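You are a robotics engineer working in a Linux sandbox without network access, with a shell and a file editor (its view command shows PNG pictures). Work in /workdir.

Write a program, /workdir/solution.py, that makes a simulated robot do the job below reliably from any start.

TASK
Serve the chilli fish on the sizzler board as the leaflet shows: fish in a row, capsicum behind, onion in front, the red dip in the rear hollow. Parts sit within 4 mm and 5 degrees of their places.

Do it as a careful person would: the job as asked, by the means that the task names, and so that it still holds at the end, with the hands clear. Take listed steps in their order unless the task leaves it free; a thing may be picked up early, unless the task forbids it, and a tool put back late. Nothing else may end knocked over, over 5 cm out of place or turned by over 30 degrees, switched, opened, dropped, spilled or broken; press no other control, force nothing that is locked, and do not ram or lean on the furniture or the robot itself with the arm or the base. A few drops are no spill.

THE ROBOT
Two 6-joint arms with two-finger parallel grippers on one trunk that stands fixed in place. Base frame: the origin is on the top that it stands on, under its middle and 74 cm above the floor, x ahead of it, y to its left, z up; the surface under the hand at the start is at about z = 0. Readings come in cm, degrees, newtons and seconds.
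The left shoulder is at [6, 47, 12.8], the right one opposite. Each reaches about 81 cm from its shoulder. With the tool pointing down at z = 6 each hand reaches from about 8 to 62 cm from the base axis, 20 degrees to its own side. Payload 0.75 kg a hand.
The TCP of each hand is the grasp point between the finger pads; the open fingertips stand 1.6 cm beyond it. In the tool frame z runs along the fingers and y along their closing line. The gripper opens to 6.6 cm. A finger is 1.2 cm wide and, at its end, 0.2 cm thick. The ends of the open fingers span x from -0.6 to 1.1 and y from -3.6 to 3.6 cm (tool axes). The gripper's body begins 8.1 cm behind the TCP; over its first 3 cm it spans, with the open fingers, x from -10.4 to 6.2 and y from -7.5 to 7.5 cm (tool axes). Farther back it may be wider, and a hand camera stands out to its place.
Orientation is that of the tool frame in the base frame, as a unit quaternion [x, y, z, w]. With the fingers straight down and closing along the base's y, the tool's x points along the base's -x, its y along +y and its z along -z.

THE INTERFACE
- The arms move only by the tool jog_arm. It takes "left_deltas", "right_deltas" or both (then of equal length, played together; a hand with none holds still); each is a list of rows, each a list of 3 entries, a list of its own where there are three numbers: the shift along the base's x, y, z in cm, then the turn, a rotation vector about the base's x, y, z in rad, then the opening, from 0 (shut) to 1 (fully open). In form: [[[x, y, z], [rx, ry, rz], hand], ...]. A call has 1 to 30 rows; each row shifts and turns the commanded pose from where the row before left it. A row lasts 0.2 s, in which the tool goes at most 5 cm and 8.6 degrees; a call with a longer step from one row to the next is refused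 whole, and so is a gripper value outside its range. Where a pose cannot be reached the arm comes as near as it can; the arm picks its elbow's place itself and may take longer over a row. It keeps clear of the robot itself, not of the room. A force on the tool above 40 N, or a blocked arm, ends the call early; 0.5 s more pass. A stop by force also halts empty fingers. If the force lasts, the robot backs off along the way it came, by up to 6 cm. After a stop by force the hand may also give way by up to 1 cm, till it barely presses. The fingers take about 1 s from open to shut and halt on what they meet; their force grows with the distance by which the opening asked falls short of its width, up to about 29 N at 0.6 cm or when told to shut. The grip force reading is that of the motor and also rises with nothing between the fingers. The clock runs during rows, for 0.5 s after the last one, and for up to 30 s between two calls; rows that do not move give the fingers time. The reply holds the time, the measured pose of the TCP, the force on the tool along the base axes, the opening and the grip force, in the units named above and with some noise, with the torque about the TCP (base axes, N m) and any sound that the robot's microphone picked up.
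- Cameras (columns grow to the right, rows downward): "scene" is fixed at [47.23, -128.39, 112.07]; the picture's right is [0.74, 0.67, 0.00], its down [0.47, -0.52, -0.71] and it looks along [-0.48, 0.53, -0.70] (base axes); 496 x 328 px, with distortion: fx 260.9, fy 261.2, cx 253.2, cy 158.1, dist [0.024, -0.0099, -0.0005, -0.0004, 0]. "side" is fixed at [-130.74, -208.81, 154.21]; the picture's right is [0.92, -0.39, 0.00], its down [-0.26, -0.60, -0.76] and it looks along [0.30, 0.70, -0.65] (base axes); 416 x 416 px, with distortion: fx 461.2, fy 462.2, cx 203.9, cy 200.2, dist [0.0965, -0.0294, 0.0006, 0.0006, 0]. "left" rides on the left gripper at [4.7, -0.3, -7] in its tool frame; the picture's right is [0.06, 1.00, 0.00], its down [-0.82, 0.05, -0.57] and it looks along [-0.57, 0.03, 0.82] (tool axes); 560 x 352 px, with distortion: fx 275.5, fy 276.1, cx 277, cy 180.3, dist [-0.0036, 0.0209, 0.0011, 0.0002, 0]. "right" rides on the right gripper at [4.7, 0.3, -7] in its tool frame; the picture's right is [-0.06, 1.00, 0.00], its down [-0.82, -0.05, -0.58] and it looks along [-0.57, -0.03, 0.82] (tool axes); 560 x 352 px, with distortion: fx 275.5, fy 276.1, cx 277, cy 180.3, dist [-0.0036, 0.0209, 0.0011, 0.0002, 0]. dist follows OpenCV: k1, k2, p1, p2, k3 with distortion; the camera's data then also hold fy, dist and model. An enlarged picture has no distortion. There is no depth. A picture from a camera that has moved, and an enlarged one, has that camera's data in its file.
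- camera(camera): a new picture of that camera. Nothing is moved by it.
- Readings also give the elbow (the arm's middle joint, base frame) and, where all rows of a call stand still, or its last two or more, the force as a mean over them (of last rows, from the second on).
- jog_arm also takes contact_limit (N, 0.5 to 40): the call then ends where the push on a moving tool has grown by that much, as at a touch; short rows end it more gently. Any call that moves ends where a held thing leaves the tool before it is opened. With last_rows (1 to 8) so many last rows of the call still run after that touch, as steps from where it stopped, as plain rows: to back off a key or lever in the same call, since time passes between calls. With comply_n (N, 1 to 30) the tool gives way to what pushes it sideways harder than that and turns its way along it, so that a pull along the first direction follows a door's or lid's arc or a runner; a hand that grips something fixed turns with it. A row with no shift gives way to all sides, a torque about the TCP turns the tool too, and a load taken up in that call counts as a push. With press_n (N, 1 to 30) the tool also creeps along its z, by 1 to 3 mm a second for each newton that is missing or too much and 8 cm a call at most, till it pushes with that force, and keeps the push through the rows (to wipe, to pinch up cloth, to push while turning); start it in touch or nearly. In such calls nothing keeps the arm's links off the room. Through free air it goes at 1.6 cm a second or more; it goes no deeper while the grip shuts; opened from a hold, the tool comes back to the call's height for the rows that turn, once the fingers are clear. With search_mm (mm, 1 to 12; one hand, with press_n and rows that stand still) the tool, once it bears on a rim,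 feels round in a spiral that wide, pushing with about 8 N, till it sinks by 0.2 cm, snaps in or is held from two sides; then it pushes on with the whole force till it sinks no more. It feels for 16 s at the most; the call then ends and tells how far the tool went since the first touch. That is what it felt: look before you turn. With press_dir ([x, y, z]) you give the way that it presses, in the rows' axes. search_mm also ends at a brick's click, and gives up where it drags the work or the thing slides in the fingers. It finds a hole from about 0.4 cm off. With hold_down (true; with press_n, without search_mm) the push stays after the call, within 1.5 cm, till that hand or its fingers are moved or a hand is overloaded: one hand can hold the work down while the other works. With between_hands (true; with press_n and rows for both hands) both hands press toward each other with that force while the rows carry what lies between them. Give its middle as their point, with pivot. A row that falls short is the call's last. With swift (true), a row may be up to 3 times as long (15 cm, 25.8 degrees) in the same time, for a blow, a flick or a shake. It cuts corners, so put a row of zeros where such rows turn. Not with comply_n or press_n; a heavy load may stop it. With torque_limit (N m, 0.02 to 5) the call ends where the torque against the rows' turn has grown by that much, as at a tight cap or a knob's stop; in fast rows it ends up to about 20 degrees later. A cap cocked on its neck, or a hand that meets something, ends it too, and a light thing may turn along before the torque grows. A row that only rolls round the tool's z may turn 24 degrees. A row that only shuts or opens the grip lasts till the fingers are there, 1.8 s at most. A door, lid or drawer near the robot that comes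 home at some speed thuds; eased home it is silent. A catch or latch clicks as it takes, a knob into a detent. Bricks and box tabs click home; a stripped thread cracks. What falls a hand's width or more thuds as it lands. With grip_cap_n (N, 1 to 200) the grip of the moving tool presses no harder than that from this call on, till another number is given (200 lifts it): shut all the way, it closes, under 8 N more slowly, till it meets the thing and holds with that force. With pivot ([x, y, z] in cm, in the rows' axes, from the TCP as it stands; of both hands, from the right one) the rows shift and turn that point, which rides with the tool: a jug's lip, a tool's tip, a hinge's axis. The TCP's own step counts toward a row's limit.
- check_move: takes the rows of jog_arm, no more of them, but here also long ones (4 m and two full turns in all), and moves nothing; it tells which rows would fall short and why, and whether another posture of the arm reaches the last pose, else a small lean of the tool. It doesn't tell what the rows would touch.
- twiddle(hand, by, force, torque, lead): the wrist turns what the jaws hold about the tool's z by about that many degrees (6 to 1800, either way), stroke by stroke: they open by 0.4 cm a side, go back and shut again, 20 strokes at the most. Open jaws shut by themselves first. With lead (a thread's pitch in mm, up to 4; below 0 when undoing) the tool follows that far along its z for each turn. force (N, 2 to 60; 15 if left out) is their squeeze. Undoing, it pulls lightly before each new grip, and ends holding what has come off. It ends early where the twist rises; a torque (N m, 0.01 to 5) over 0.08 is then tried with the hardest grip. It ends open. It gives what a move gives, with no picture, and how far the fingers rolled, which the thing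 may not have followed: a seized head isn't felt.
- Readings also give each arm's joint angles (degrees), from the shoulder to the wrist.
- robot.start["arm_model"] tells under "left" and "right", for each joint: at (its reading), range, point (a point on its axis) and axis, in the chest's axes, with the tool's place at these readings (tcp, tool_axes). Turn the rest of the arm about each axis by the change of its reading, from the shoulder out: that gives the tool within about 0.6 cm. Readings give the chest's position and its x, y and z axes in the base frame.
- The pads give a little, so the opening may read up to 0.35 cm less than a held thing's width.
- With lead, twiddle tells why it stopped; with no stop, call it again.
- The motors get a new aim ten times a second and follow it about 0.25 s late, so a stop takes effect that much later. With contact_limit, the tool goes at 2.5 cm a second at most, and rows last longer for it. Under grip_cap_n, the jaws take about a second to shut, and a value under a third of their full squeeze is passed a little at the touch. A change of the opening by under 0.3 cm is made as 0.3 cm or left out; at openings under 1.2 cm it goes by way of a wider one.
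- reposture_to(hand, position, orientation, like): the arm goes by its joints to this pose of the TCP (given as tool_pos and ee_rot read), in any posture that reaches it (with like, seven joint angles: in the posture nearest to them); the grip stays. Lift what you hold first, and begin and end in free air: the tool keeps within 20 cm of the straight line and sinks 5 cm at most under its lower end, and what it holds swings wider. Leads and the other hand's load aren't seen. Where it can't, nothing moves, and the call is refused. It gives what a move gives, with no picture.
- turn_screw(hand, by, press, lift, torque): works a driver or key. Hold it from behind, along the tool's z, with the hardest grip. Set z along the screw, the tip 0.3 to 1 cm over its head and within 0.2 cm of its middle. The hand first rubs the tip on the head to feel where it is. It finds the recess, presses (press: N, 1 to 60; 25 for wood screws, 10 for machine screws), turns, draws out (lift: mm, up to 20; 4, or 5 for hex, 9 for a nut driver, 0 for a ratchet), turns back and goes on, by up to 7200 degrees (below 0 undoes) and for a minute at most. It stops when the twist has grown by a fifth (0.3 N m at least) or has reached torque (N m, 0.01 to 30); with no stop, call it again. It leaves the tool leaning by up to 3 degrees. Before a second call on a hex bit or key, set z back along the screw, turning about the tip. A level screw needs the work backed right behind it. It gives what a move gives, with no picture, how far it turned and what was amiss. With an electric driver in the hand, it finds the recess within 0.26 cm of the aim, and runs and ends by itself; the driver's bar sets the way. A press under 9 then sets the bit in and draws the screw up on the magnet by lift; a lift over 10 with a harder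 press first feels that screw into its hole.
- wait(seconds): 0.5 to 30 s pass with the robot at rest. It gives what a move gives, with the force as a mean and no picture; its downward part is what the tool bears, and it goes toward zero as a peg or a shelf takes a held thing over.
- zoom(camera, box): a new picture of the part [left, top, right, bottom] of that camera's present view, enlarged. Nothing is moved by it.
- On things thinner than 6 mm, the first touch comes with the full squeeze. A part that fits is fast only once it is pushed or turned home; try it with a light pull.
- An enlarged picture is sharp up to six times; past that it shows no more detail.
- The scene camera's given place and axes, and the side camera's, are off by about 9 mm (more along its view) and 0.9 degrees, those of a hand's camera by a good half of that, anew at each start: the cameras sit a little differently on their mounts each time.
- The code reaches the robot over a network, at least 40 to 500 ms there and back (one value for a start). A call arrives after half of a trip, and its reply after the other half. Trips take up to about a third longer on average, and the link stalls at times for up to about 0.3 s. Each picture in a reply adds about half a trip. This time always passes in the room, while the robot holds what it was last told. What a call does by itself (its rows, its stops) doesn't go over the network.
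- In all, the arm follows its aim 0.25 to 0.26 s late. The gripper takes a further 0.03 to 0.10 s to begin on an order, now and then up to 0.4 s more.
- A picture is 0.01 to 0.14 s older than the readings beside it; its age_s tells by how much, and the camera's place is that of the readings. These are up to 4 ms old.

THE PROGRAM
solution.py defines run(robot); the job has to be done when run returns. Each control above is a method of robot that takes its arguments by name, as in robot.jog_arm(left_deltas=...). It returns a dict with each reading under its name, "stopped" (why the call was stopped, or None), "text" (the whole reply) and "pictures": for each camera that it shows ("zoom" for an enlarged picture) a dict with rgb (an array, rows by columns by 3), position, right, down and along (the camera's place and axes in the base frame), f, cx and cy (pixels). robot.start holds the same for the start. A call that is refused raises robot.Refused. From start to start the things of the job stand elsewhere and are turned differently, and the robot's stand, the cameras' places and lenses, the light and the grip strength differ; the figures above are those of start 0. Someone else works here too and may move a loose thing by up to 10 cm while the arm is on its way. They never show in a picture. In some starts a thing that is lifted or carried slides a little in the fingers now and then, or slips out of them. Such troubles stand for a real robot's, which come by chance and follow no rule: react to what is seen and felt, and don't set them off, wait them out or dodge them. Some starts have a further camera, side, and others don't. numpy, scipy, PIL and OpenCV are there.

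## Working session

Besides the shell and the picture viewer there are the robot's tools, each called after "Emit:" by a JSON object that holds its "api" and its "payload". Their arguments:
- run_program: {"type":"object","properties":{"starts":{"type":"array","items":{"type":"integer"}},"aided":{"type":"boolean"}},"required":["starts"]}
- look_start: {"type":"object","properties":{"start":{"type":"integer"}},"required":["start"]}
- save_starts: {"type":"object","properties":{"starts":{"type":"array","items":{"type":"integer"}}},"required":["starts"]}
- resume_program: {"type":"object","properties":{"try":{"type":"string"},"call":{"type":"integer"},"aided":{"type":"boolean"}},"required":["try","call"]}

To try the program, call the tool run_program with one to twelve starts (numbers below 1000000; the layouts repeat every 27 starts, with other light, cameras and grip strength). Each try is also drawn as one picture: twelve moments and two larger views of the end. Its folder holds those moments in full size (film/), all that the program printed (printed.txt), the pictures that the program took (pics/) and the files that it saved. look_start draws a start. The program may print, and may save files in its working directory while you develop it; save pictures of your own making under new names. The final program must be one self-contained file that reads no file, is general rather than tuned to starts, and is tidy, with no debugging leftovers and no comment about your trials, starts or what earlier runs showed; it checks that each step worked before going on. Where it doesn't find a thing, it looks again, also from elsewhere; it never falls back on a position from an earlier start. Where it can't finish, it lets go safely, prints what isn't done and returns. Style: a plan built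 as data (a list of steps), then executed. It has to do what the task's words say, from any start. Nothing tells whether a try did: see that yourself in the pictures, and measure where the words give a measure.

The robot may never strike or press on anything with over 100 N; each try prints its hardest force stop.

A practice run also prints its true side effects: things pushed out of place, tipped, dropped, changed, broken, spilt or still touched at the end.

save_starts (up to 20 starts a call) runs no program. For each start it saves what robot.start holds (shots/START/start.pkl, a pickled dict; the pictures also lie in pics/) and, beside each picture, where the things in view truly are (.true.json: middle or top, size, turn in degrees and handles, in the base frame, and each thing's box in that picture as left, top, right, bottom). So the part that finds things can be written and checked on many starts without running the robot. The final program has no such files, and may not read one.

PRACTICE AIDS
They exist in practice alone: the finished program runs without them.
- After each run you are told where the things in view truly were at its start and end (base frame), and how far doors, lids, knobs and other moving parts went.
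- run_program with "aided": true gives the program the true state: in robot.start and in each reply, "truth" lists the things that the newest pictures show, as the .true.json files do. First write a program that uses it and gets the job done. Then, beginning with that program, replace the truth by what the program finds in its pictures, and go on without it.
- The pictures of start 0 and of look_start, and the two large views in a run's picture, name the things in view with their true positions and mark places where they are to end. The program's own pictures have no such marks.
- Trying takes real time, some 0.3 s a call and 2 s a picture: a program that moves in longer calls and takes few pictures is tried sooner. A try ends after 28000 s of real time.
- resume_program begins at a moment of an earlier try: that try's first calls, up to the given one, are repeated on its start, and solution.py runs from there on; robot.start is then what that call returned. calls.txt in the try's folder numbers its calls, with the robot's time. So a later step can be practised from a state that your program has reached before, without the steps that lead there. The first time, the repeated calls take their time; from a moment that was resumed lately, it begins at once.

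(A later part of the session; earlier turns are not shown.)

Emit:
{"api": "run_program", "payload": {"starts": [1135,1137,1139,1140,1141,1142,1144,1145,1146,1147], "aided": false}}

```text
start 1135: the program ran to its end; ended at 1664 s after 976 calls; force stops 0; side effects: none; picture: runs/039_start1135/film.png
truly, at the start (base frame, cm): wooden sizzler board middle [33.7, 3.3, 1.0], turned -92.0 degrees; black sizzler dish middle [38.5, 41.8, 1.4], turned 0.0 degrees; glazed chilli fish piece middle [28.0, -24.4, 1.6], turned -10.0 degrees; glazed chilli fish piece middle [28.2, -30.8, 1.6], turned 15.0 degrees; glazed chilli fish piece middle [28.1, -37.4, 1.6], turned -20.0 degrees; glazed chilli fish piece middle [35.3, -24.6, 1.6], turned 10.0 degrees; glazed chilli fish piece middle [35.5, -31.1, 1.6], turned -5.0 degrees; capsicum chunk middle [43.3, -34.2, 1.3], turned 178.0 degrees; capsicum chunk middle [49.3, -33.5, 1.3], turned 43.0 degrees; red onion chunk middle [49.8, -22.0, 1.3], turned -57.0 degrees; red onion chunk middle [47.1, -28.6, 1.3], turned -179.0 degrees; glass of chilli dip middle [48.3, 30.3, 2.1], turned -90.0 degrees; glass of soy dip middle [39.3, 30.3, 2.1], turned -90.0 degrees; lime half middle [30.0, 30.3, 1.5], turned -90.0 degrees; black handled serving spoon middle [43.1, -39.4, 1.1], turned -180.0 degrees; white food tray middle [38.5, -31.6, 0.7], turned -90.0 degrees
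truly, at the end (base frame, cm): wooden sizzler board middle [33.7, 3.3, 1.0], turned -92.0 degrees; black sizzler dish middle [36.4, 7.7, 2.4], turned -91.0 degrees; glazed chilli fish piece middle [36.4, 7.7, 3.1], turned -3.0 degrees; glazed chilli fish piece middle [36.2, 3.7, 3.1], turned -2.0 degrees; glazed chilli fish piece middle [36.1, -0.5, 3.1], turned -2.0 degrees; glazed chilli fish piece middle [36.6, 15.7, 3.1], turned -2.0 degrees; glazed chilli fish piece middle [36.6, 11.8, 3.1], turned -1.0 degrees; capsicum chunk middle [40.6, 12.0, 2.8], turned -92.0 degrees; capsicum chunk middle [40.3, 3.0, 2.8], turned -92.0 degrees; red onion chunk middle [32.5, 12.2, 2.8], turned -92.0 degrees; red onion chunk middle [32.3, 3.1, 2.8], turned -92.0 degrees; glass of chilli dip middle [40.1, -10.7, 3.1], turned -170.0 degrees; glass of soy dip middle [33.0, -10.7, 3.1], turned -23.0 degrees; lime half middle [26.3, -10.5, 2.5], turned -28.0 degrees; black handled serving spoon middle [26.0, 8.4, 2.1], turned -91.0 degrees; grey serving tray middle [38.5, 38.2, 0.7], turned -90.0 degrees

start 1137: the program ran to its end; ended at 1453 s after 809 calls; force stops 0; side effects: none; picture: runs/039_start1137/film.png
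truly, at the start (base frame, cm): wooden sizzler board middle [36.2, 8.1, 1.0], turned -89.0 degrees; black sizzler dish middle [37.4, 48.6, 1.4], turned -4.0 degrees; glazed chilli fish piece middle [27.0, -18.3, 1.6], turned -10.0 degrees; glazed chilli fish piece middle [27.2, -24.7, 1.6], turned 15.0 degrees; glazed chilli fish piece middle [27.0, -31.3, 1.6], turned -20.0 degrees; glazed chilli fish piece middle [34.3, -16.8, 1.6], turned 33.0 degrees; glazed chilli fish piece middle [34.5, -25.0, 1.6], turned -5.0 degrees; capsicum chunk middle [41.0, -18.0, 1.3], turned -75.0 degrees; capsicum chunk middle [42.3, -27.2, 1.3], turned -147.0 degrees; red onion chunk middle [50.0, -17.6, 1.3], turned -81.0 degrees; red onion chunk middle [48.8, -25.0, 1.3], turned 90.0 degrees; glass of chilli dip middle [46.4, 36.5, 2.1], turned -94.0 degrees; glass of soy dip middle [37.4, 37.1, 2.1], turned -94.0 degrees; lime half middle [28.2, 37.7, 1.5], turned -94.0 degrees; black handled serving spoon middle [42.0, -33.3, 1.1], turned -180.0 degrees; white food tray middle [37.5, -25.5, 0.7], turned -90.0 degrees
truly, at the end (base frame, cm): wooden sizzler board middle [36.2, 8.1, 1.0], turned -89.0 degrees; black sizzler dish middle [38.6, 12.6, 2.4], turned -89.0 degrees; glazed chilli fish piece middle [38.3, 20.8, 3.1], turned 1.0 degrees; glazed chilli fish piece middle [38.5, 12.7, 3.1], turned 1.0 degrees; glazed chilli fish piece middle [38.8, 4.5, 3.1], turned 0.0 degrees; glazed chilli fish piece middle [38.7, 8.5, 3.1], turned 0.0 degrees; glazed chilli fish piece middle [38.4, 16.7, 3.1], turned 1.0 degrees; capsicum chunk middle [42.6, 17.2, 2.8], turned -89.0 degrees; capsicum chunk middle [42.7, 8.2, 2.8], turned -90.0 degrees; red onion chunk middle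 [34.6, 8.0, 2.8], turned -90.0 degrees; red onion chunk middle [34.5, 16.9, 2.8], turned -89.0 degrees; glass of chilli dip middle [43.3, -5.6, 3.1], turned 47.0 degrees; glass of soy dip middle [36.4, -5.9, 3.1], turned 1.0 degrees; lime half middle [29.3, -5.9, 2.5], turned 43.0 degrees; black handled serving spoon middle [28.4, 12.6, 2.1], turned -88.0 degrees; grey serving tray middle [37.2, 45.0, 0.7], turned -94.0 degrees

start 1139: the program ran to its end; ended at 1860 s after 1047 calls; force stops 0; side effects: none; picture: runs/039_start1139/film.png
truly, at the start (base frame, cm): wooden sizzler board middle [36.1, 8.1, 1.0], turned -87.0 degrees; black sizzler dish middle [38.2, 49.4, 1.4], turned -10.0 degrees; glazed chilli fish piece middle [28.4, -21.1, 1.6], turned -11.0 degrees; glazed chilli fish piece middle [28.5, -27.5, 1.6], turned 14.0 degrees; glazed chilli fish piece middle [28.2, -34.1, 1.6], turned -21.0 degrees; glazed chilli fish piece middle [35.7, -21.4, 1.6], turned 9.0 degrees; glazed chilli fish piece middle [35.8, -27.9, 1.6], turned -6.0 degrees; capsicum chunk middle [42.4, -21.0, 1.3], turned -76.0 degrees; capsicum chunk middle [42.3, -27.5, 1.3], turned -101.0 degrees; red onion chunk middle [48.9, -21.1, 1.3], turned -76.0 degrees; red onion chunk middle [48.8, -27.6, 1.3], turned -101.0 degrees; glass of chilli dip middle [45.9, 36.5, 2.1], turned -100.0 degrees; glass of soy dip middle [37.1, 38.0, 2.1], turned -100.0 degrees; lime half middle [27.9, 39.6, 1.5], turned -100.0 degrees; black handled serving spoon middle [43.2, -36.3, 1.1], turned 179.0 degrees; white food tray middle [38.8, -28.5, 0.7], turned -91.0 degrees
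truly, at the end (base frame, cm): wooden sizzler board middle [36.5, 8.0, 1.0], turned -87.0 degrees; black sizzler dish middle [39.0, 12.7, 2.4], turned -87.0 degrees; glazed chilli fish piece middle [38.8, 16.7, 3.1], turned 2.0 degrees; glazed chilli fish piece middle [39.1, 8.7, 3.1], turned 2.0 degrees; glazed chilli fish piece middle [39.4, 4.6, 3.1], turned 2.0 degrees; glazed chilli fish piece middle [38.6, 20.9, 3.1], turned 2.0 degrees; glazed chilli fish piece middle [38.9, 12.7, 3.1], turned 3.0 degrees; capsicum chunk middle [43.0, 17.2, 2.8], turned -87.0 degrees; capsicum chunk middle [43.1, 8.4, 2.8], turned -88.0 degrees; red onion chunk middle [34.7, 16.9, 2.8], turned -87.0 degrees; red onion chunk middle [35.1, 8.2, 2.8], turned -88.0 degrees; glass of chilli dip middle [44.1, -5.3, 3.1], turned 38.0 degrees; glass of soy dip middle [37.0, -5.6, 3.1], turned -9.0 degrees; lime half middle [30.1, -6.2, 2.5], turned 29.0 degrees; black handled serving spoon middle [28.6, 12.5, 2.1], turned -87.0 degrees; grey serving tray middle [37.6, 45.9, 0.7], turned -100.0 degrees

start 1140: the program ran to its end; ended at 1557 s after 742 calls; force stops 0; side effects: none; picture: runs/039_start1140/film.png
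truly, at the start (base frame, cm): wooden sizzler board middle [31.6, -1.9, 1.0], turned -94.0 degrees; black sizzler dish middle [33.0, 36.9, 1.4], turned 1.0 degrees; glazed chilli fish piece middle [22.9, -30.6, 1.6], turned -9.0 degrees; glazed chilli fish piece middle [23.2, -37.0, 1.6], turned 16.0 degrees; glazed chilli fish piece middle [23.2, -43.6, 1.6], turned -19.0 degrees; glazed chilli fish piece middle [30.2, -30.6, 1.6], turned 11.0 degrees; glazed chilli fish piece middle [30.5, -37.1, 1.6], turned -4.0 degrees; capsicum chunk middle [36.9, -30.0, 1.3], turned -74.0 degrees; capsicum chunk middle [38.2, -36.5, 1.3], turned -168.0 degrees; red onion chunk middle [42.8, -29.3, 1.3], turned -122.0 degrees; red onion chunk middle [43.5, -36.4, 1.3], turned -99.0 degrees; glass of chilli dip middle [42.9, 25.5, 2.1], turned -89.0 degrees; glass of soy dip middle [33.9, 25.4, 2.1], turned -89.0 degrees; lime half middle [24.6, 25.3, 1.5], turned -89.0 degrees; black handled serving spoon middle [38.2, -45.3, 1.1], turned -179.0 degrees; white food tray middle [33.5, -37.6, 0.7], turned -89.0 degrees
truly, at the end (base frame, cm): wooden sizzler board middle [31.6, -2.0, 1.0], turned -94.0 degrees; black sizzler dish middle [34.5, 2.3, 2.4], turned -94.0 degrees; glazed chilli fish piece middle [34.7, 6.4, 3.1], turned -5.0 degrees; glazed chilli fish piece middle [34.2, -1.9, 3.1], turned -5.0 degrees; glazed chilli fish piece middle [34.1, -5.7, 3.1], turned -4.0 degrees; glazed chilli fish piece middle [35.0, 10.3, 3.1], turned -4.0 degrees; glazed chilli fish piece middle [34.5, 2.4, 3.1], turned -5.0 degrees; capsicum chunk middle [38.8, 6.6, 2.8], turned -95.0 degrees; capsicum chunk middle [38.4, -2.3, 2.8], turned -94.0 degrees; red onion chunk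 middle [30.9, 7.0, 2.8], turned -94.0 degrees; red onion chunk middle [30.2, -1.8, 2.8], turned -95.0 degrees; glass of chilli dip middle [37.5, -16.4, 3.1], turned -160.0 degrees; glass of soy dip middle [30.4, -15.6, 3.1], turned 175.0 degrees; lime half middle [23.5, -15.3, 2.5], turned -16.0 degrees; black handled serving spoon middle [24.3, 3.3, 2.1], turned -94.0 degrees; white food tray middle [33.5, -37.6, 0.7], turned -89.0 degrees

start 1141: the program ran to its end; ended at 1612 s after 919 calls; force stops 0; side effects: none; picture: runs/039_start1141/film.png
truly, at the start (base frame, cm): wooden sizzler board middle [35.9, -1.6, 1.0], turned -92.0 degrees; black sizzler dish middle [36.6, 36.8, 1.4], turned 1.0 degrees; glazed chilli fish piece middle [27.1, -26.0, 1.6], turned -50.0 degrees; glazed chilli fish piece middle [27.2, -34.7, 1.6], turned 15.0 degrees; glazed chilli fish piece middle [27.3, -44.6, 1.6], turned 166.0 degrees; glazed chilli fish piece middle [34.3, -28.5, 1.6], turned 10.0 degrees; glazed chilli fish piece middle [33.5, -37.6, 1.6], turned 83.0 degrees; capsicum chunk middle [40.7, -31.2, 1.3], turned 8.0 degrees; capsicum chunk middle [42.7, -49.1, 0.9], turned -116.0 degrees; red onion chunk middle [49.4, -31.1, 1.3], turned 59.0 degrees; red onion chunk middle [49.7, -38.2, 1.3], turned -15.0 degrees; glass of chilli dip middle [46.6, 25.5, 2.1], turned -89.0 degrees; glass of soy dip middle [37.6, 25.3, 2.1], turned -89.0 degrees; lime half middle [28.3, 25.1, 1.5], turned -89.0 degrees; black handled serving spoon middle [42.0, -43.3, 1.1], turned -180.0 degrees; grey serving tray middle [36.7, 33.2, 0.7], turned -89.0 degrees
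truly, at the end (base frame, cm): wooden sizzler board middle [35.9, -1.6, 1.0], turned -92.0 degrees; black sizzler dish middle [38.7, 2.8, 2.4], turned -92.0 degrees; glazed chilli fish piece middle [38.4, -5.2, 3.1], turned -4.0 degrees; glazed chilli fish piece middle [38.8, 6.9, 3.1], turned -3.0 degrees; glazed chilli fish piece middle [38.4, -1.1, 3.1], turned -3.0 degrees; glazed chilli fish piece middle [39.0, 10.9, 3.1], turned -2.0 degrees; glazed chilli fish piece middle [38.9, 2.7, 3.1], turned -3.0 degrees; capsicum chunk middle [42.8, 7.1, 2.8], turned -91.0 degrees; capsicum chunk middle [42.5, -1.7, 2.8], turned -94.0 degrees; red onion chunk middle [34.9, 7.6, 2.8], turned -92.0 degrees; red onion chunk middle [34.4, -1.5, 2.8], turned -92.0 degrees; glass of chilli dip middle [42.2, -15.5, 3.1], turned 167.0 degrees; glass of soy dip middle [35.0, -15.3, 3.1], turned 148.0 degrees; lime half middle [28.4, -15.3, 2.5], turned -4.0 degrees; black handled serving spoon middle [28.3, 3.5, 2.1], turned -93.0 degrees; grey serving tray middle [36.7, 33.2, 0.7], turned -89.0 degrees

start 1142: the program ran to its end; ended at 2610 s after 1392 calls; force stops 0; side effects: none; picture: runs/039_start1142/film.png
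truly, at the start (base frame, cm): wooden sizzler board middle [30.1, -2.9, 1.0], turned -92.0 degrees; black sizzler dish middle [33.6, 38.7, 1.4], turned -10.0 degrees; glazed chilli fish piece middle [22.0, -28.3, 1.6], turned -10.0 degrees; glazed chilli fish piece middle [22.2, -34.7, 1.6], turned 15.0 degrees; glazed chilli fish piece middle [22.0, -41.3, 1.6], turned -20.0 degrees; glazed chilli fish piece middle [29.3, -28.5, 1.6], turned 10.0 degrees; glazed chilli fish piece middle [29.5, -35.0, 1.6], turned -5.0 degrees; capsicum chunk middle [42.9, -35.5, 1.3], turned 78.0 degrees; capsicum chunk middle [33.5, -49.2, 0.9], turned -109.0 degrees; red onion chunk middle [35.3, -25.4, 1.3], turned -151.0 degrees; red onion chunk middle [36.9, -35.2, 1.3], turned 178.0 degrees; glass of chilli dip middle [41.2, 25.6, 2.1], turned -100.0 degrees; glass of soy dip middle [32.4, 27.2, 2.1], turned -100.0 degrees; lime half middle [23.2, 28.9, 1.5], turned -100.0 degrees; black handled serving spoon middle [37.0, -43.3, 1.1], turned -180.0 degrees; white food tray middle [32.5, -35.5, 0.7], turned -90.0 degrees
truly, at the end (base frame, cm): wooden sizzler board middle [30.1, -2.9, 1.0], turned -92.0 degrees; black sizzler dish middle [33.0, 1.4, 2.4], turned -92.0 degrees; glazed chilli fish piece middle [32.8, 1.4, 3.1], turned -2.0 degrees; glazed chilli fish piece middle [32.7, -2.6, 3.1], turned -4.0 degrees; glazed chilli fish piece middle [32.6, -6.7, 3.1], turned -2.0 degrees; glazed chilli fish piece middle [33.1, 9.7, 3.1], turned -3.0 degrees; glazed chilli fish piece middle [33.0, 5.5, 3.1], turned -3.0 degrees; capsicum chunk middle [37.1, 5.7, 2.8], turned -92.0 degrees; capsicum chunk middle [36.8, -3.2, 2.8], turned -92.0 degrees; red onion chunk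 middle [28.7, -2.8, 2.8], turned -92.0 degrees; red onion chunk middle [28.9, 6.1, 2.8], turned -92.0 degrees; glass of chilli dip middle [36.4, -16.8, 3.1], turned 25.0 degrees; glass of soy dip middle [29.8, 19.5, 2.3], turned -69.0 degrees; lime half middle [22.7, -16.3, 2.5], turned -42.0 degrees; black handled serving spoon middle [22.5, 2.2, 2.1], turned -92.0 degrees; white food tray middle [32.4, -35.6, 0.7], turned -91.0 degrees
Not done: soy dip on the board at (13.8, -0.2): the soy dip is not where it was

start 1144: the program ran to its end; ended at 1855 s after 1018 calls; force stops 0; side effects: none; picture: runs/039_start1144/film.png
truly, at the start (base frame, cm): wooden sizzler board middle [34.1, 13.7, 1.0], turned -85.0 degrees; black sizzler dish middle [38.6, 52.3, 1.4], turned 0.0 degrees; glazed chilli fish piece middle [26.5, -12.7, 1.6], turned -11.0 degrees; glazed chilli fish piece middle [26.6, -19.1, 1.6], turned 14.0 degrees; glazed chilli fish piece middle [26.2, -25.7, 1.6], turned -21.0 degrees; glazed chilli fish piece middle [33.8, -13.0, 1.6], turned 9.0 degrees; glazed chilli fish piece middle [33.8, -21.7, 1.6], turned -97.0 degrees; capsicum chunk middle [40.5, -12.7, 1.3], turned -76.0 degrees; capsicum chunk middle [40.6, -21.9, 1.3], turned -125.0 degrees; red onion chunk middle [47.0, -12.8, 1.3], turned -76.0 degrees; red onion chunk middle [47.3, -21.2, 1.3], turned -126.0 degrees; glass of chilli dip middle [48.3, 40.8, 2.1], turned -90.0 degrees; glass of soy dip middle [39.3, 40.8, 2.1], turned -90.0 degrees; lime half middle [30.0, 40.9, 1.5], turned -90.0 degrees; black handled serving spoon middle [41.2, -28.0, 1.1], turned 179.0 degrees; white food tray middle [36.8, -20.1, 0.7], turned -91.0 degrees
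truly, at the end (base frame, cm): wooden sizzler board middle [34.3, 13.7, 1.0], turned -85.0 degrees; black sizzler dish middle [36.7, 18.5, 2.4], turned -85.0 degrees; glazed chilli fish piece middle [35.8, 26.6, 3.1], turned 5.0 degrees; glazed chilli fish piece middle [36.5, 18.6, 3.1], turned 5.0 degrees; glazed chilli fish piece middle [37.3, 10.4, 3.1], turned 3.0 degrees; glazed chilli fish piece middle [36.1, 22.6, 3.1], turned 5.0 degrees; glazed chilli fish piece middle [36.9, 14.4, 3.1], turned 4.0 degrees; capsicum chunk middle [41.0, 14.5, 2.8], turned -86.0 degrees; red onion chunk middle [32.2, 22.6, 2.8], turned -84.0 degrees; red onion chunk middle [32.8, 13.6, 2.8], turned -85.0 degrees; glass of chilli dip middle [42.3, 0.7, 3.1], turned -138.0 degrees; glass of soy dip middle [35.4, -0.1, 3.1], turned 59.0 degrees; lime half middle [28.7, -0.7, 2.5], turned 67.0 degrees; black handled serving spoon middle [26.3, 17.9, 2.1], turned -86.0 degrees; yellow napkin middle [36.1, -46.0, 0.6], its own corners [[28.6, -45.8, 0.1], [18.4, -55.4, 0.2], [37.1, -39.8, 0.2], [55.5, -39.3, 0.9]], 54% lying open; grey serving tray middle [38.6, 48.7, 0.7], turned -90.0 degrees

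start 1145: the program ran to its end; ended at 1779 s after 1033 calls; force stops 0; side effects: none; picture: runs/039_start1145/film.png
truly, at the start (base frame, cm): wooden sizzler board middle [35.4, 7.9, 1.0], turned -96.0 degrees; black sizzler dish middle [36.5, 48.4, 1.4], turned 7.0 degrees; glazed chilli fish piece middle [31.4, -17.1, 1.6], turned -167.0 degrees; glazed chilli fish piece middle [27.2, -24.7, 1.6], turned 15.0 degrees; glazed chilli fish piece middle [27.0, -31.3, 1.6], turned -20.0 degrees; glazed chilli fish piece middle [38.7, -16.4, 1.6], turned 127.0 degrees; glazed chilli fish piece middle [34.7, -26.6, 1.6], turned 94.0 degrees; capsicum chunk middle [45.0, -39.1, 0.9], turned -163.0 degrees; capsicum chunk middle [41.0, -24.5, 1.3], turned -100.0 degrees; red onion chunk middle [47.5, -18.0, 1.3], turned -75.0 degrees; red onion chunk middle [47.5, -24.5, 1.3], turned -100.0 degrees; glass of chilli dip middle [47.7, 38.2, 2.1], turned -83.0 degrees; glass of soy dip middle [38.8, 37.0, 2.1], turned -83.0 degrees; black handled serving spoon middle [42.0, -33.3, 1.1], turned -180.0 degrees; white food tray middle [37.5, -25.5, 0.7], turned -90.0 degrees; sizzler leaflet middle [63.5, 8.0, 13.3], turned -90.0 degrees
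truly, at the end (base frame, cm): wooden sizzler board middle [35.4, 7.9, 1.0], turned -96.0 degrees; black sizzler dish middle [38.5, 12.1, 2.4], turned -96.0 degrees; glazed chilli fish piece middle [39.2, 20.2, 3.1], turned -7.0 degrees; glazed chilli fish piece middle [38.8, 16.2, 3.1], turned -7.0 degrees; glazed chilli fish piece middle [37.8, 4.0, 3.1], turned -6.0 degrees; glazed chilli fish piece middle [38.4, 12.1, 3.1], turned -6.0 degrees; glazed chilli fish piece middle [38.1, 8.1, 3.1], turned -6.0 degrees; capsicum chunk middle [42.0, 7.2, 2.8], turned -96.0 degrees; red onion chunk middle [34.2, 8.0, 2.8], turned -96.0 degrees; glass of chilli dip middle [40.6, -6.6, 3.1], turned 38.0 degrees; glass of soy dip middle [33.6, -5.9, 3.1], turned 37.0 degrees; lime half middle [26.8, -5.3, 2.5], turned 51.0 degrees; black handled serving spoon middle [28.2, 13.4, 2.1], turned -96.0 degrees; grey serving tray middle [37.0, 44.8, 0.7], turned -83.0 degrees; yellow napkin middle [36.1, -51.0, 0.6], its own corners [[28.7, -50.8, 0.1], [18.4, -60.4, 0.2], [37.1, -44.7, 0.2], [55.5, -44.3, 0.9]], 54% lying open; white food tray middle [37.5, -25.5, 0.7], turned -90.0 degrees

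start 1146: the program ran to its end; ended at 1035 s after 548 calls; force stops 0; side effects: none; picture: runs/039_start1146/film.png
truly, at the start (base frame, cm): wooden sizzler board middle [35.8, 9.0, 1.0], turned -87.0 degrees; black sizzler dish middle [39.7, 49.1, 1.4], turned -4.0 degrees; glazed chilli fish piece middle [26.6, -19.4, 1.6], turned -11.0 degrees; glazed chilli fish piece middle [26.8, -25.9, 1.6], turned 14.0 degrees; glazed chilli fish piece middle [26.8, -36.1, 1.6], turned 143.0 degrees; glazed chilli fish piece middle [33.9, -19.7, 1.6], turned 9.0 degrees; glazed chilli fish piece middle [34.1, -26.2, 1.6], turned -6.0 degrees; capsicum chunk middle [40.6, -19.3, 1.3], turned -76.0 degrees; capsicum chunk middle [40.6, -25.8, 1.3], turned -101.0 degrees; red onion chunk middle [49.7, -19.4, 1.3], turned -9.0 degrees; red onion chunk middle [46.5, -29.1, 1.3], turned 54.0 degrees; glass of chilli dip middle [48.6, 36.9, 2.1], turned -94.0 degrees; glass of soy dip middle [39.7, 37.5, 2.1], turned -94.0 degrees; lime half middle [30.4, 38.2, 1.5], turned -94.0 degrees; black handled serving spoon middle [41.5, -34.6, 1.1], turned 179.0 degrees; white food tray middle [37.1, -26.8, 0.7], turned -91.0 degrees
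truly, at the end (base frame, cm): wooden sizzler board middle [35.8, 9.0, 1.0], turned -87.0 degrees; black sizzler dish middle [39.7, 49.1, 1.4], turned -4.0 degrees; glazed chilli fish piece middle [26.6, -19.4, 1.6], turned -11.0 degrees; glazed chilli fish piece middle [26.8, -25.9, 1.6], turned 14.0 degrees; glazed chilli fish piece middle [26.8, -36.1, 1.6], turned 143.0 degrees; glazed chilli fish piece middle [33.9, -19.7, 1.6], turned 9.0 degrees; glazed chilli fish piece middle [34.1, -26.2, 1.6], turned -6.0 degrees; capsicum chunk middle [40.6, -19.3, 1.3], turned -76.0 degrees; capsicum chunk middle [40.6, -25.8, 1.3], turned -101.0 degrees; red onion chunk middle [49.7, -19.4, 1.3], turned -9.0 degrees; red onion chunk middle [46.5, -29.1, 1.3], turned 54.0 degrees; glass of chilli dip middle [48.6, 36.9, 2.1], turned -94.0 degrees; glass of soy dip middle [39.7, 37.5, 2.1], turned -94.0 degrees; lime half middle [30.4, 38.2, 1.5], turned -94.0 degrees; black handled serving spoon middle [41.5, -34.6, 1.1], turned 179.0 degrees; yellow napkin middle [36.1, -51.0, 0.6], its own corners [[28.6, -50.8, 0.1], [18.4, -60.4, 0.2], [37.1, -44.8, 0.2], [55.5, -44.3, 0.9]], 54% lying open
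Not done: dish on the board at (-4.5, 2.6): no dish is to be seen
Not done: fish on the dish at (-8.2, 0.0): it was not reached
Not done: fish on the dish at (-4.1, 0.0): it was not reached
Not done: fish on the dish at (0.0, 0.0): it was not reached
Not done: fish on the dish at (4.1, 0.0): it was not reached
Not done: fish on the dish at (8.2, 0.0): it was not reached
Not done: capsicum on the dish at (-4.5, 4.1): it was not reached
Not done: capsicum on the dish at (4.5, 4.1): it was not reached
Not done: onion on the dish at (-4.5, -4.1): it was not reached
Not done: onion on the dish at (4.5, -4.1): it was not reached
Not done: soy dip on the board at (13.8, -0.2): it was not reached
Not done: chilli dip on the board at (13.8, 6.8): it was not reached
Not done: spoon on the board at (-4.8, -7.8): it was not reached
Not done: lime on the board at (13.8, -7.0): it was not reached

start 1147: the program ran to its end; ended at 1703 s after 870 calls; force stops 0; side effects: none; picture: runs/039_start1147/film.png
truly, at the start (base frame, cm): wooden sizzler board middle [30.8, -2.2, 1.0], turned -84.0 degrees; black sizzler dish middle [32.6, 38.3, 1.4], turned -9.0 degrees; glazed chilli fish piece middle [22.0, -28.3, 1.6], turned -10.0 degrees; glazed chilli fish piece middle [22.2, -34.7, 1.6], turned 15.0 degrees; glazed chilli fish piece middle [22.0, -41.3, 1.6], turned -20.0 degrees; glazed chilli fish piece middle [29.3, -26.8, 1.6], turned -101.0 degrees; glazed chilli fish piece middle [29.5, -35.0, 1.6], turned -5.0 degrees; capsicum chunk middle [36.4, -26.6, 1.3], turned -138.0 degrees; capsicum chunk middle [35.5, -37.8, 1.3], turned 141.0 degrees; red onion chunk middle [42.5, -28.0, 1.3], turned -75.0 degrees; red onion chunk middle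 [42.2, -37.2, 1.3], turned -86.0 degrees; glass of chilli dip middle [40.5, 25.5, 2.1], turned -99.0 degrees; glass of soy dip middle [31.6, 26.8, 2.1], turned -99.0 degrees; lime half middle [22.4, 28.2, 1.5], turned -99.0 degrees; black handled serving spoon middle [37.0, -43.3, 1.1], turned -180.0 degrees; sizzler leaflet middle [58.5, -2.0, 13.3], turned -90.0 degrees
truly, at the end (base frame, cm): wooden sizzler board middle [31.3, -2.2, 1.0], turned -85.0 degrees; black sizzler dish middle [33.5, 2.6, 2.4], turned -85.0 degrees; glazed chilli fish piece middle [32.7, 10.7, 3.1], turned 4.0 degrees; glazed chilli fish piece middle [33.5, 2.7, 3.1], turned 5.0 degrees; glazed chilli fish piece middle [34.1, -5.6, 3.1], turned 5.0 degrees; glazed chilli fish piece middle [33.9, -1.5, 3.1], turned 3.0 degrees; glazed chilli fish piece middle [33.1, 6.7, 3.1], turned 4.0 degrees; capsicum chunk middle [37.1, 7.3, 2.8], turned -86.0 degrees; capsicum chunk middle [38.0, -1.6, 2.8], turned -86.0 degrees; red onion chunk middle [29.2, 6.8, 2.8], turned -86.0 degrees; red onion chunk middle [30.0, -2.1, 2.8], turned -85.0 degrees; glass of chilli dip middle [39.3, -15.3, 3.1], turned -162.0 degrees; glass of soy dip middle [32.4, -15.9, 3.1], turned 172.0 degrees; lime half middle [25.6, -16.7, 2.5], turned 169.0 degrees; black handled serving spoon middle [23.2, 1.7, 2.1], turned -85.0 degrees; white food tray middle [32.5, -35.5, 0.7], turned -90.0 degrees
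```

```bash
cd /workdir && cat > dev/t039.txt <<'EOF'
1135|33.7 3.3 -92|di 36.4 7.7 2.4 -91;fi 36.4 7.7 3.1 -3;fi 36.2 3.7 3.1 -2;fi 36.1 -0.5 3.1 -2;fi 36.6 15.7 3.1 -2;fi 36.6 11.8 3.1 -1;ca 40.6 12.0 2.8 -92;ca 40.3 3.0 2.8 -92;on 32.5 12.2 2.8 -92;on 32.3 3.1 2.8 -92;ch 40.1 -10.7 3.1 0;so 33.0 -10.7 3.1 0;li 26.3 -10.5 2.5 0;sp 26.0 8.4 2.1 -91
1137|36.2 8.1 -89|di 38.6 12.6 2.4 -89;fi 38.3 20.8 3.1 1;fi 38.5 12.7 3.1 1;fi 38.8 4.5 3.1 0;fi 38.7 8.5 3.1 0;fi 38.4 16.7 3.1 1;ca 42.6 17.2 2.8 -89;ca 42.7 8.2 2.8 -90;on 34.6 8.0 2.8 -90;on 34.5 16.9 2.8 -89;ch 43.3 -5.6 3.1 0;so 36.4 -5.9 3.1 0;li 29.3 -5.9 2.5 0;sp 28.4 12.6 2.1 -88
1139|36.5 8.0 -87|di 39.0 12.7 2.4 -87;fi 38.8 16.7 3.1 2;fi 39.1 8.7 3.1 2;fi 39.4 4.6 3.1 2;fi 38.6 20.9 3.1 2;fi 38.9 12.7 3.1 3;ca 43.0 17.2 2.8 -87;ca 43.1 8.4 2.8 -88;on 34.7 16.9 2.8 -87;on 35.1 8.2 2.8 -88;ch 44.1 -5.3 3.1 0;so 37.0 -5.6 3.1 0;li 30.1 -6.2 2.5 0;sp 28.6 12.5 2.1 -87
1140|31.6 -2.0 -94|di 34.5 2.3 2.4 -94;fi 34.7 6.4 3.1 -5;fi 34.2 -1.9 3.1 -5;fi 34.1 -5.7 3.1 -4;fi 35.0 10.3 3.1 -4;fi 34.5 2.4 3.1 -5;ca 38.8 6.6 2.8 -95;ca 38.4 -2.3 2.8 -94;on 30.9 7.0 2.8 -94;on 30.2 -1.8 2.8 -95;ch 37.5 -16.4 3.1 0;so 30.4 -15.6 3.1 0;li 23.5 -15.3 2.5 0;sp 24.3 3.3 2.1 -94
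1141|35.9 -1.6 -92|di 38.7 2.8 2.4 -92;fi 38.4 -5.2 3.1 -4;fi 38.8 6.9 3.1 -3;fi 38.4 -1.1 3.1 -3;fi 39.0 10.9 3.1 -2;fi 38.9 2.7 3.1 -3;ca 42.8 7.1 2.8 -91;ca 42.5 -1.7 2.8 -94;on 34.9 7.6 2.8 -92;on 34.4 -1.5 2.8 -92;ch 42.2 -15.5 3.1 0;so 35.0 -15.3 3.1 0;li 28.4 -15.3 2.5 0;sp 28.3 3.5 2.1 -93
1144|34.3 13.7 -85|di 36.7 18.5 2.4 -85;fi 35.8 26.6 3.1 5;fi 36.5 18.6 3.1 5;fi 37.3 10.4 3.1 3;fi 36.1 22.6 3.1 5;fi 36.9 14.4 3.1 4;ca 41.0 14.5 2.8 -86;on 32.2 22.6 2.8 -84;on 32.8 13.6 2.8 -85;ch 42.3 0.7 3.1 0;so 35.4 -0.1 3.1 0;li 28.7 -0.7 2.5 0;sp 26.3 17.9 2.1 -86
1145|35.4 7.9 -96|di 38.5 12.1 2.4 -96;fi 39.2 20.2 3.1 -7;fi 38.8 16.2 3.1 -7;fi 37.8 4.0 3.1 -6;fi 38.4 12.1 3.1 -6;fi 38.1 8.1 3.1 -6;ca 42.0 7.2 2.8 -96;on 34.2 8.0 2.8 -96;ch 40.6 -6.6 3.1 0;so 33.6 -5.9 3.1 0;li 26.8 -5.3 2.5 0;sp 28.2 13.4 2.1 -96
1147|31.3 -2.2 -85|di 33.5 2.6 2.4 -85;fi 32.7 10.7 3.1 4;fi 33.5 2.7 3.1 5;fi 34.1 -5.6 3.1 5;fi 33.9 -1.5 3.1 3;fi 33.1 6.7 3.1 4;ca 37.1 7.3 2.8 -86;ca 38.0 -1.6 2.8 -86;on 29.2 6.8 2.8 -86;on 30.0 -2.1 2.8 -85;ch 39.3 -15.3 3.1 0;so 32.4 -15.9 3.1 0;li 25.6 -16.7 2.5 0;sp 23.2 1.7 2.1 -85
EOF
python3 dev/chk.py < dev/t039.txt | cut -c1-50; timeout 40 python3 dev/hid.py dev/t039.txt 039 | tail; cmp solution.py dev/final_038.py && echo same
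```

```text
1135 n=14 worst 0.27 cm 2 deg dz 0.0 : di 0.06/1, 
1137 n=14 worst 0.28 cm 1 deg dz 0.0 : di 0.13/0, 
1139 n=14 worst 0.31 cm 1 deg dz 0.0 : di 0.16/0, 
1140 n=14 worst 0.25 cm 1 deg dz 0.0 : di 0.01/0, 
1141 n=14 worst 0.27 cm 2 deg dz 0.0 : di 0.05/0, 
1144 n=13 worst 0.24 cm 2 deg dz 0.0 : di 0.22/0, 
1145 n=12 worst 0.30 cm 1 deg dz 0.0 : di 0.04/0, 
1147 n=14 worst 0.30 cm 2 deg dz 0.0 : di 0.09/0, 
1144 capsicum at 40.17 23.31 yaw -85.1 views 5 spread 0.07 off by dish 0.22 by board 0.06, 0.1 deg
1145 capsicum at 42.91 16.18 yaw -96.3 views 4 spread 0.16 off by dish 0.14 by board 0.09, 0.3 deg
1145 onion at 34.96 16.82 yaw -95.9 views 5 spread 0.09 off by dish 0.19 by board 0.21, 0.1 deg
same
```

View /workdir/runs/039_start1142/film.png

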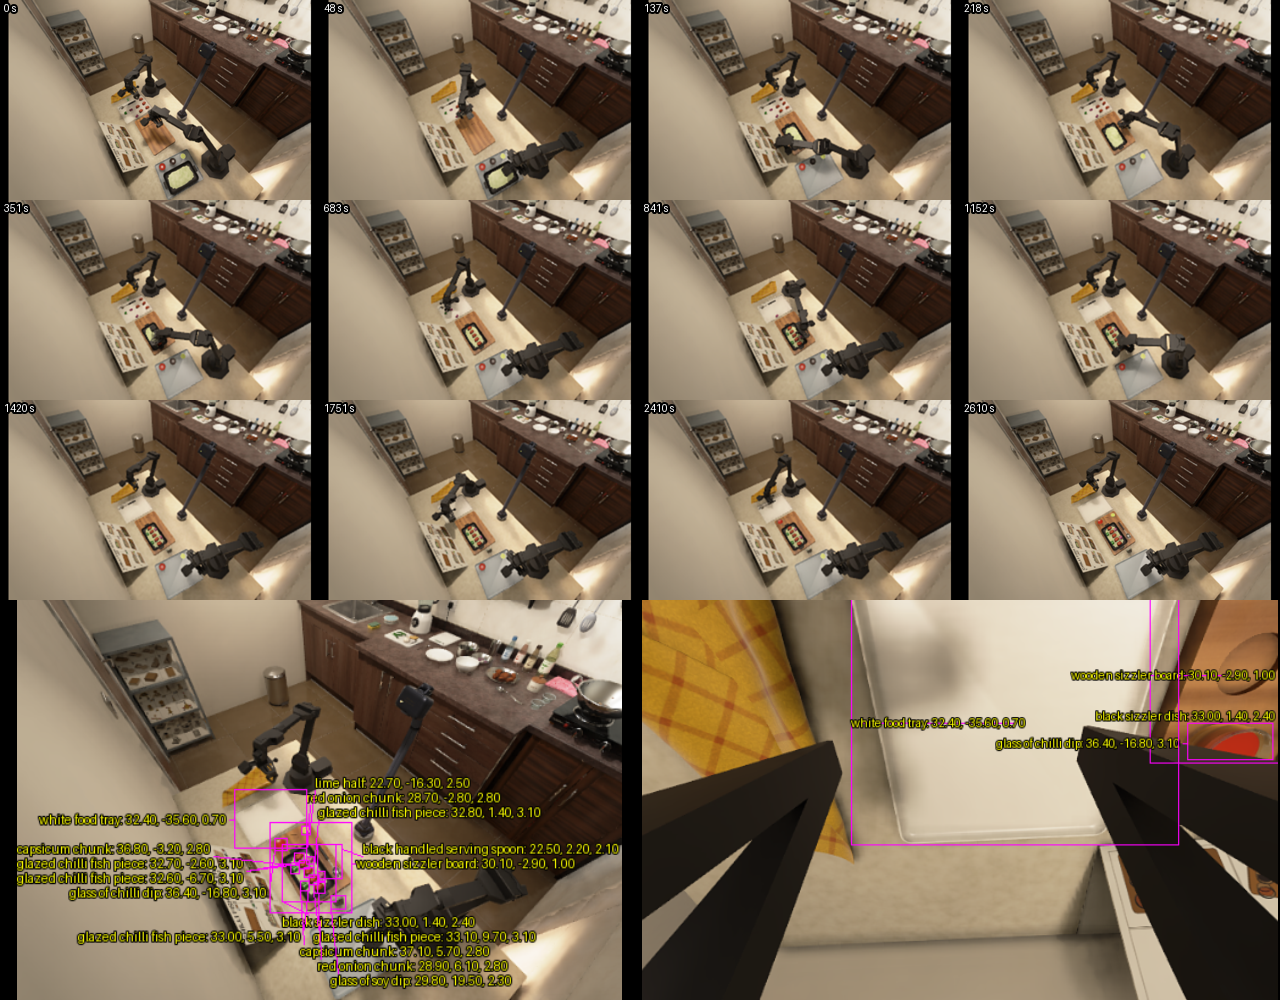

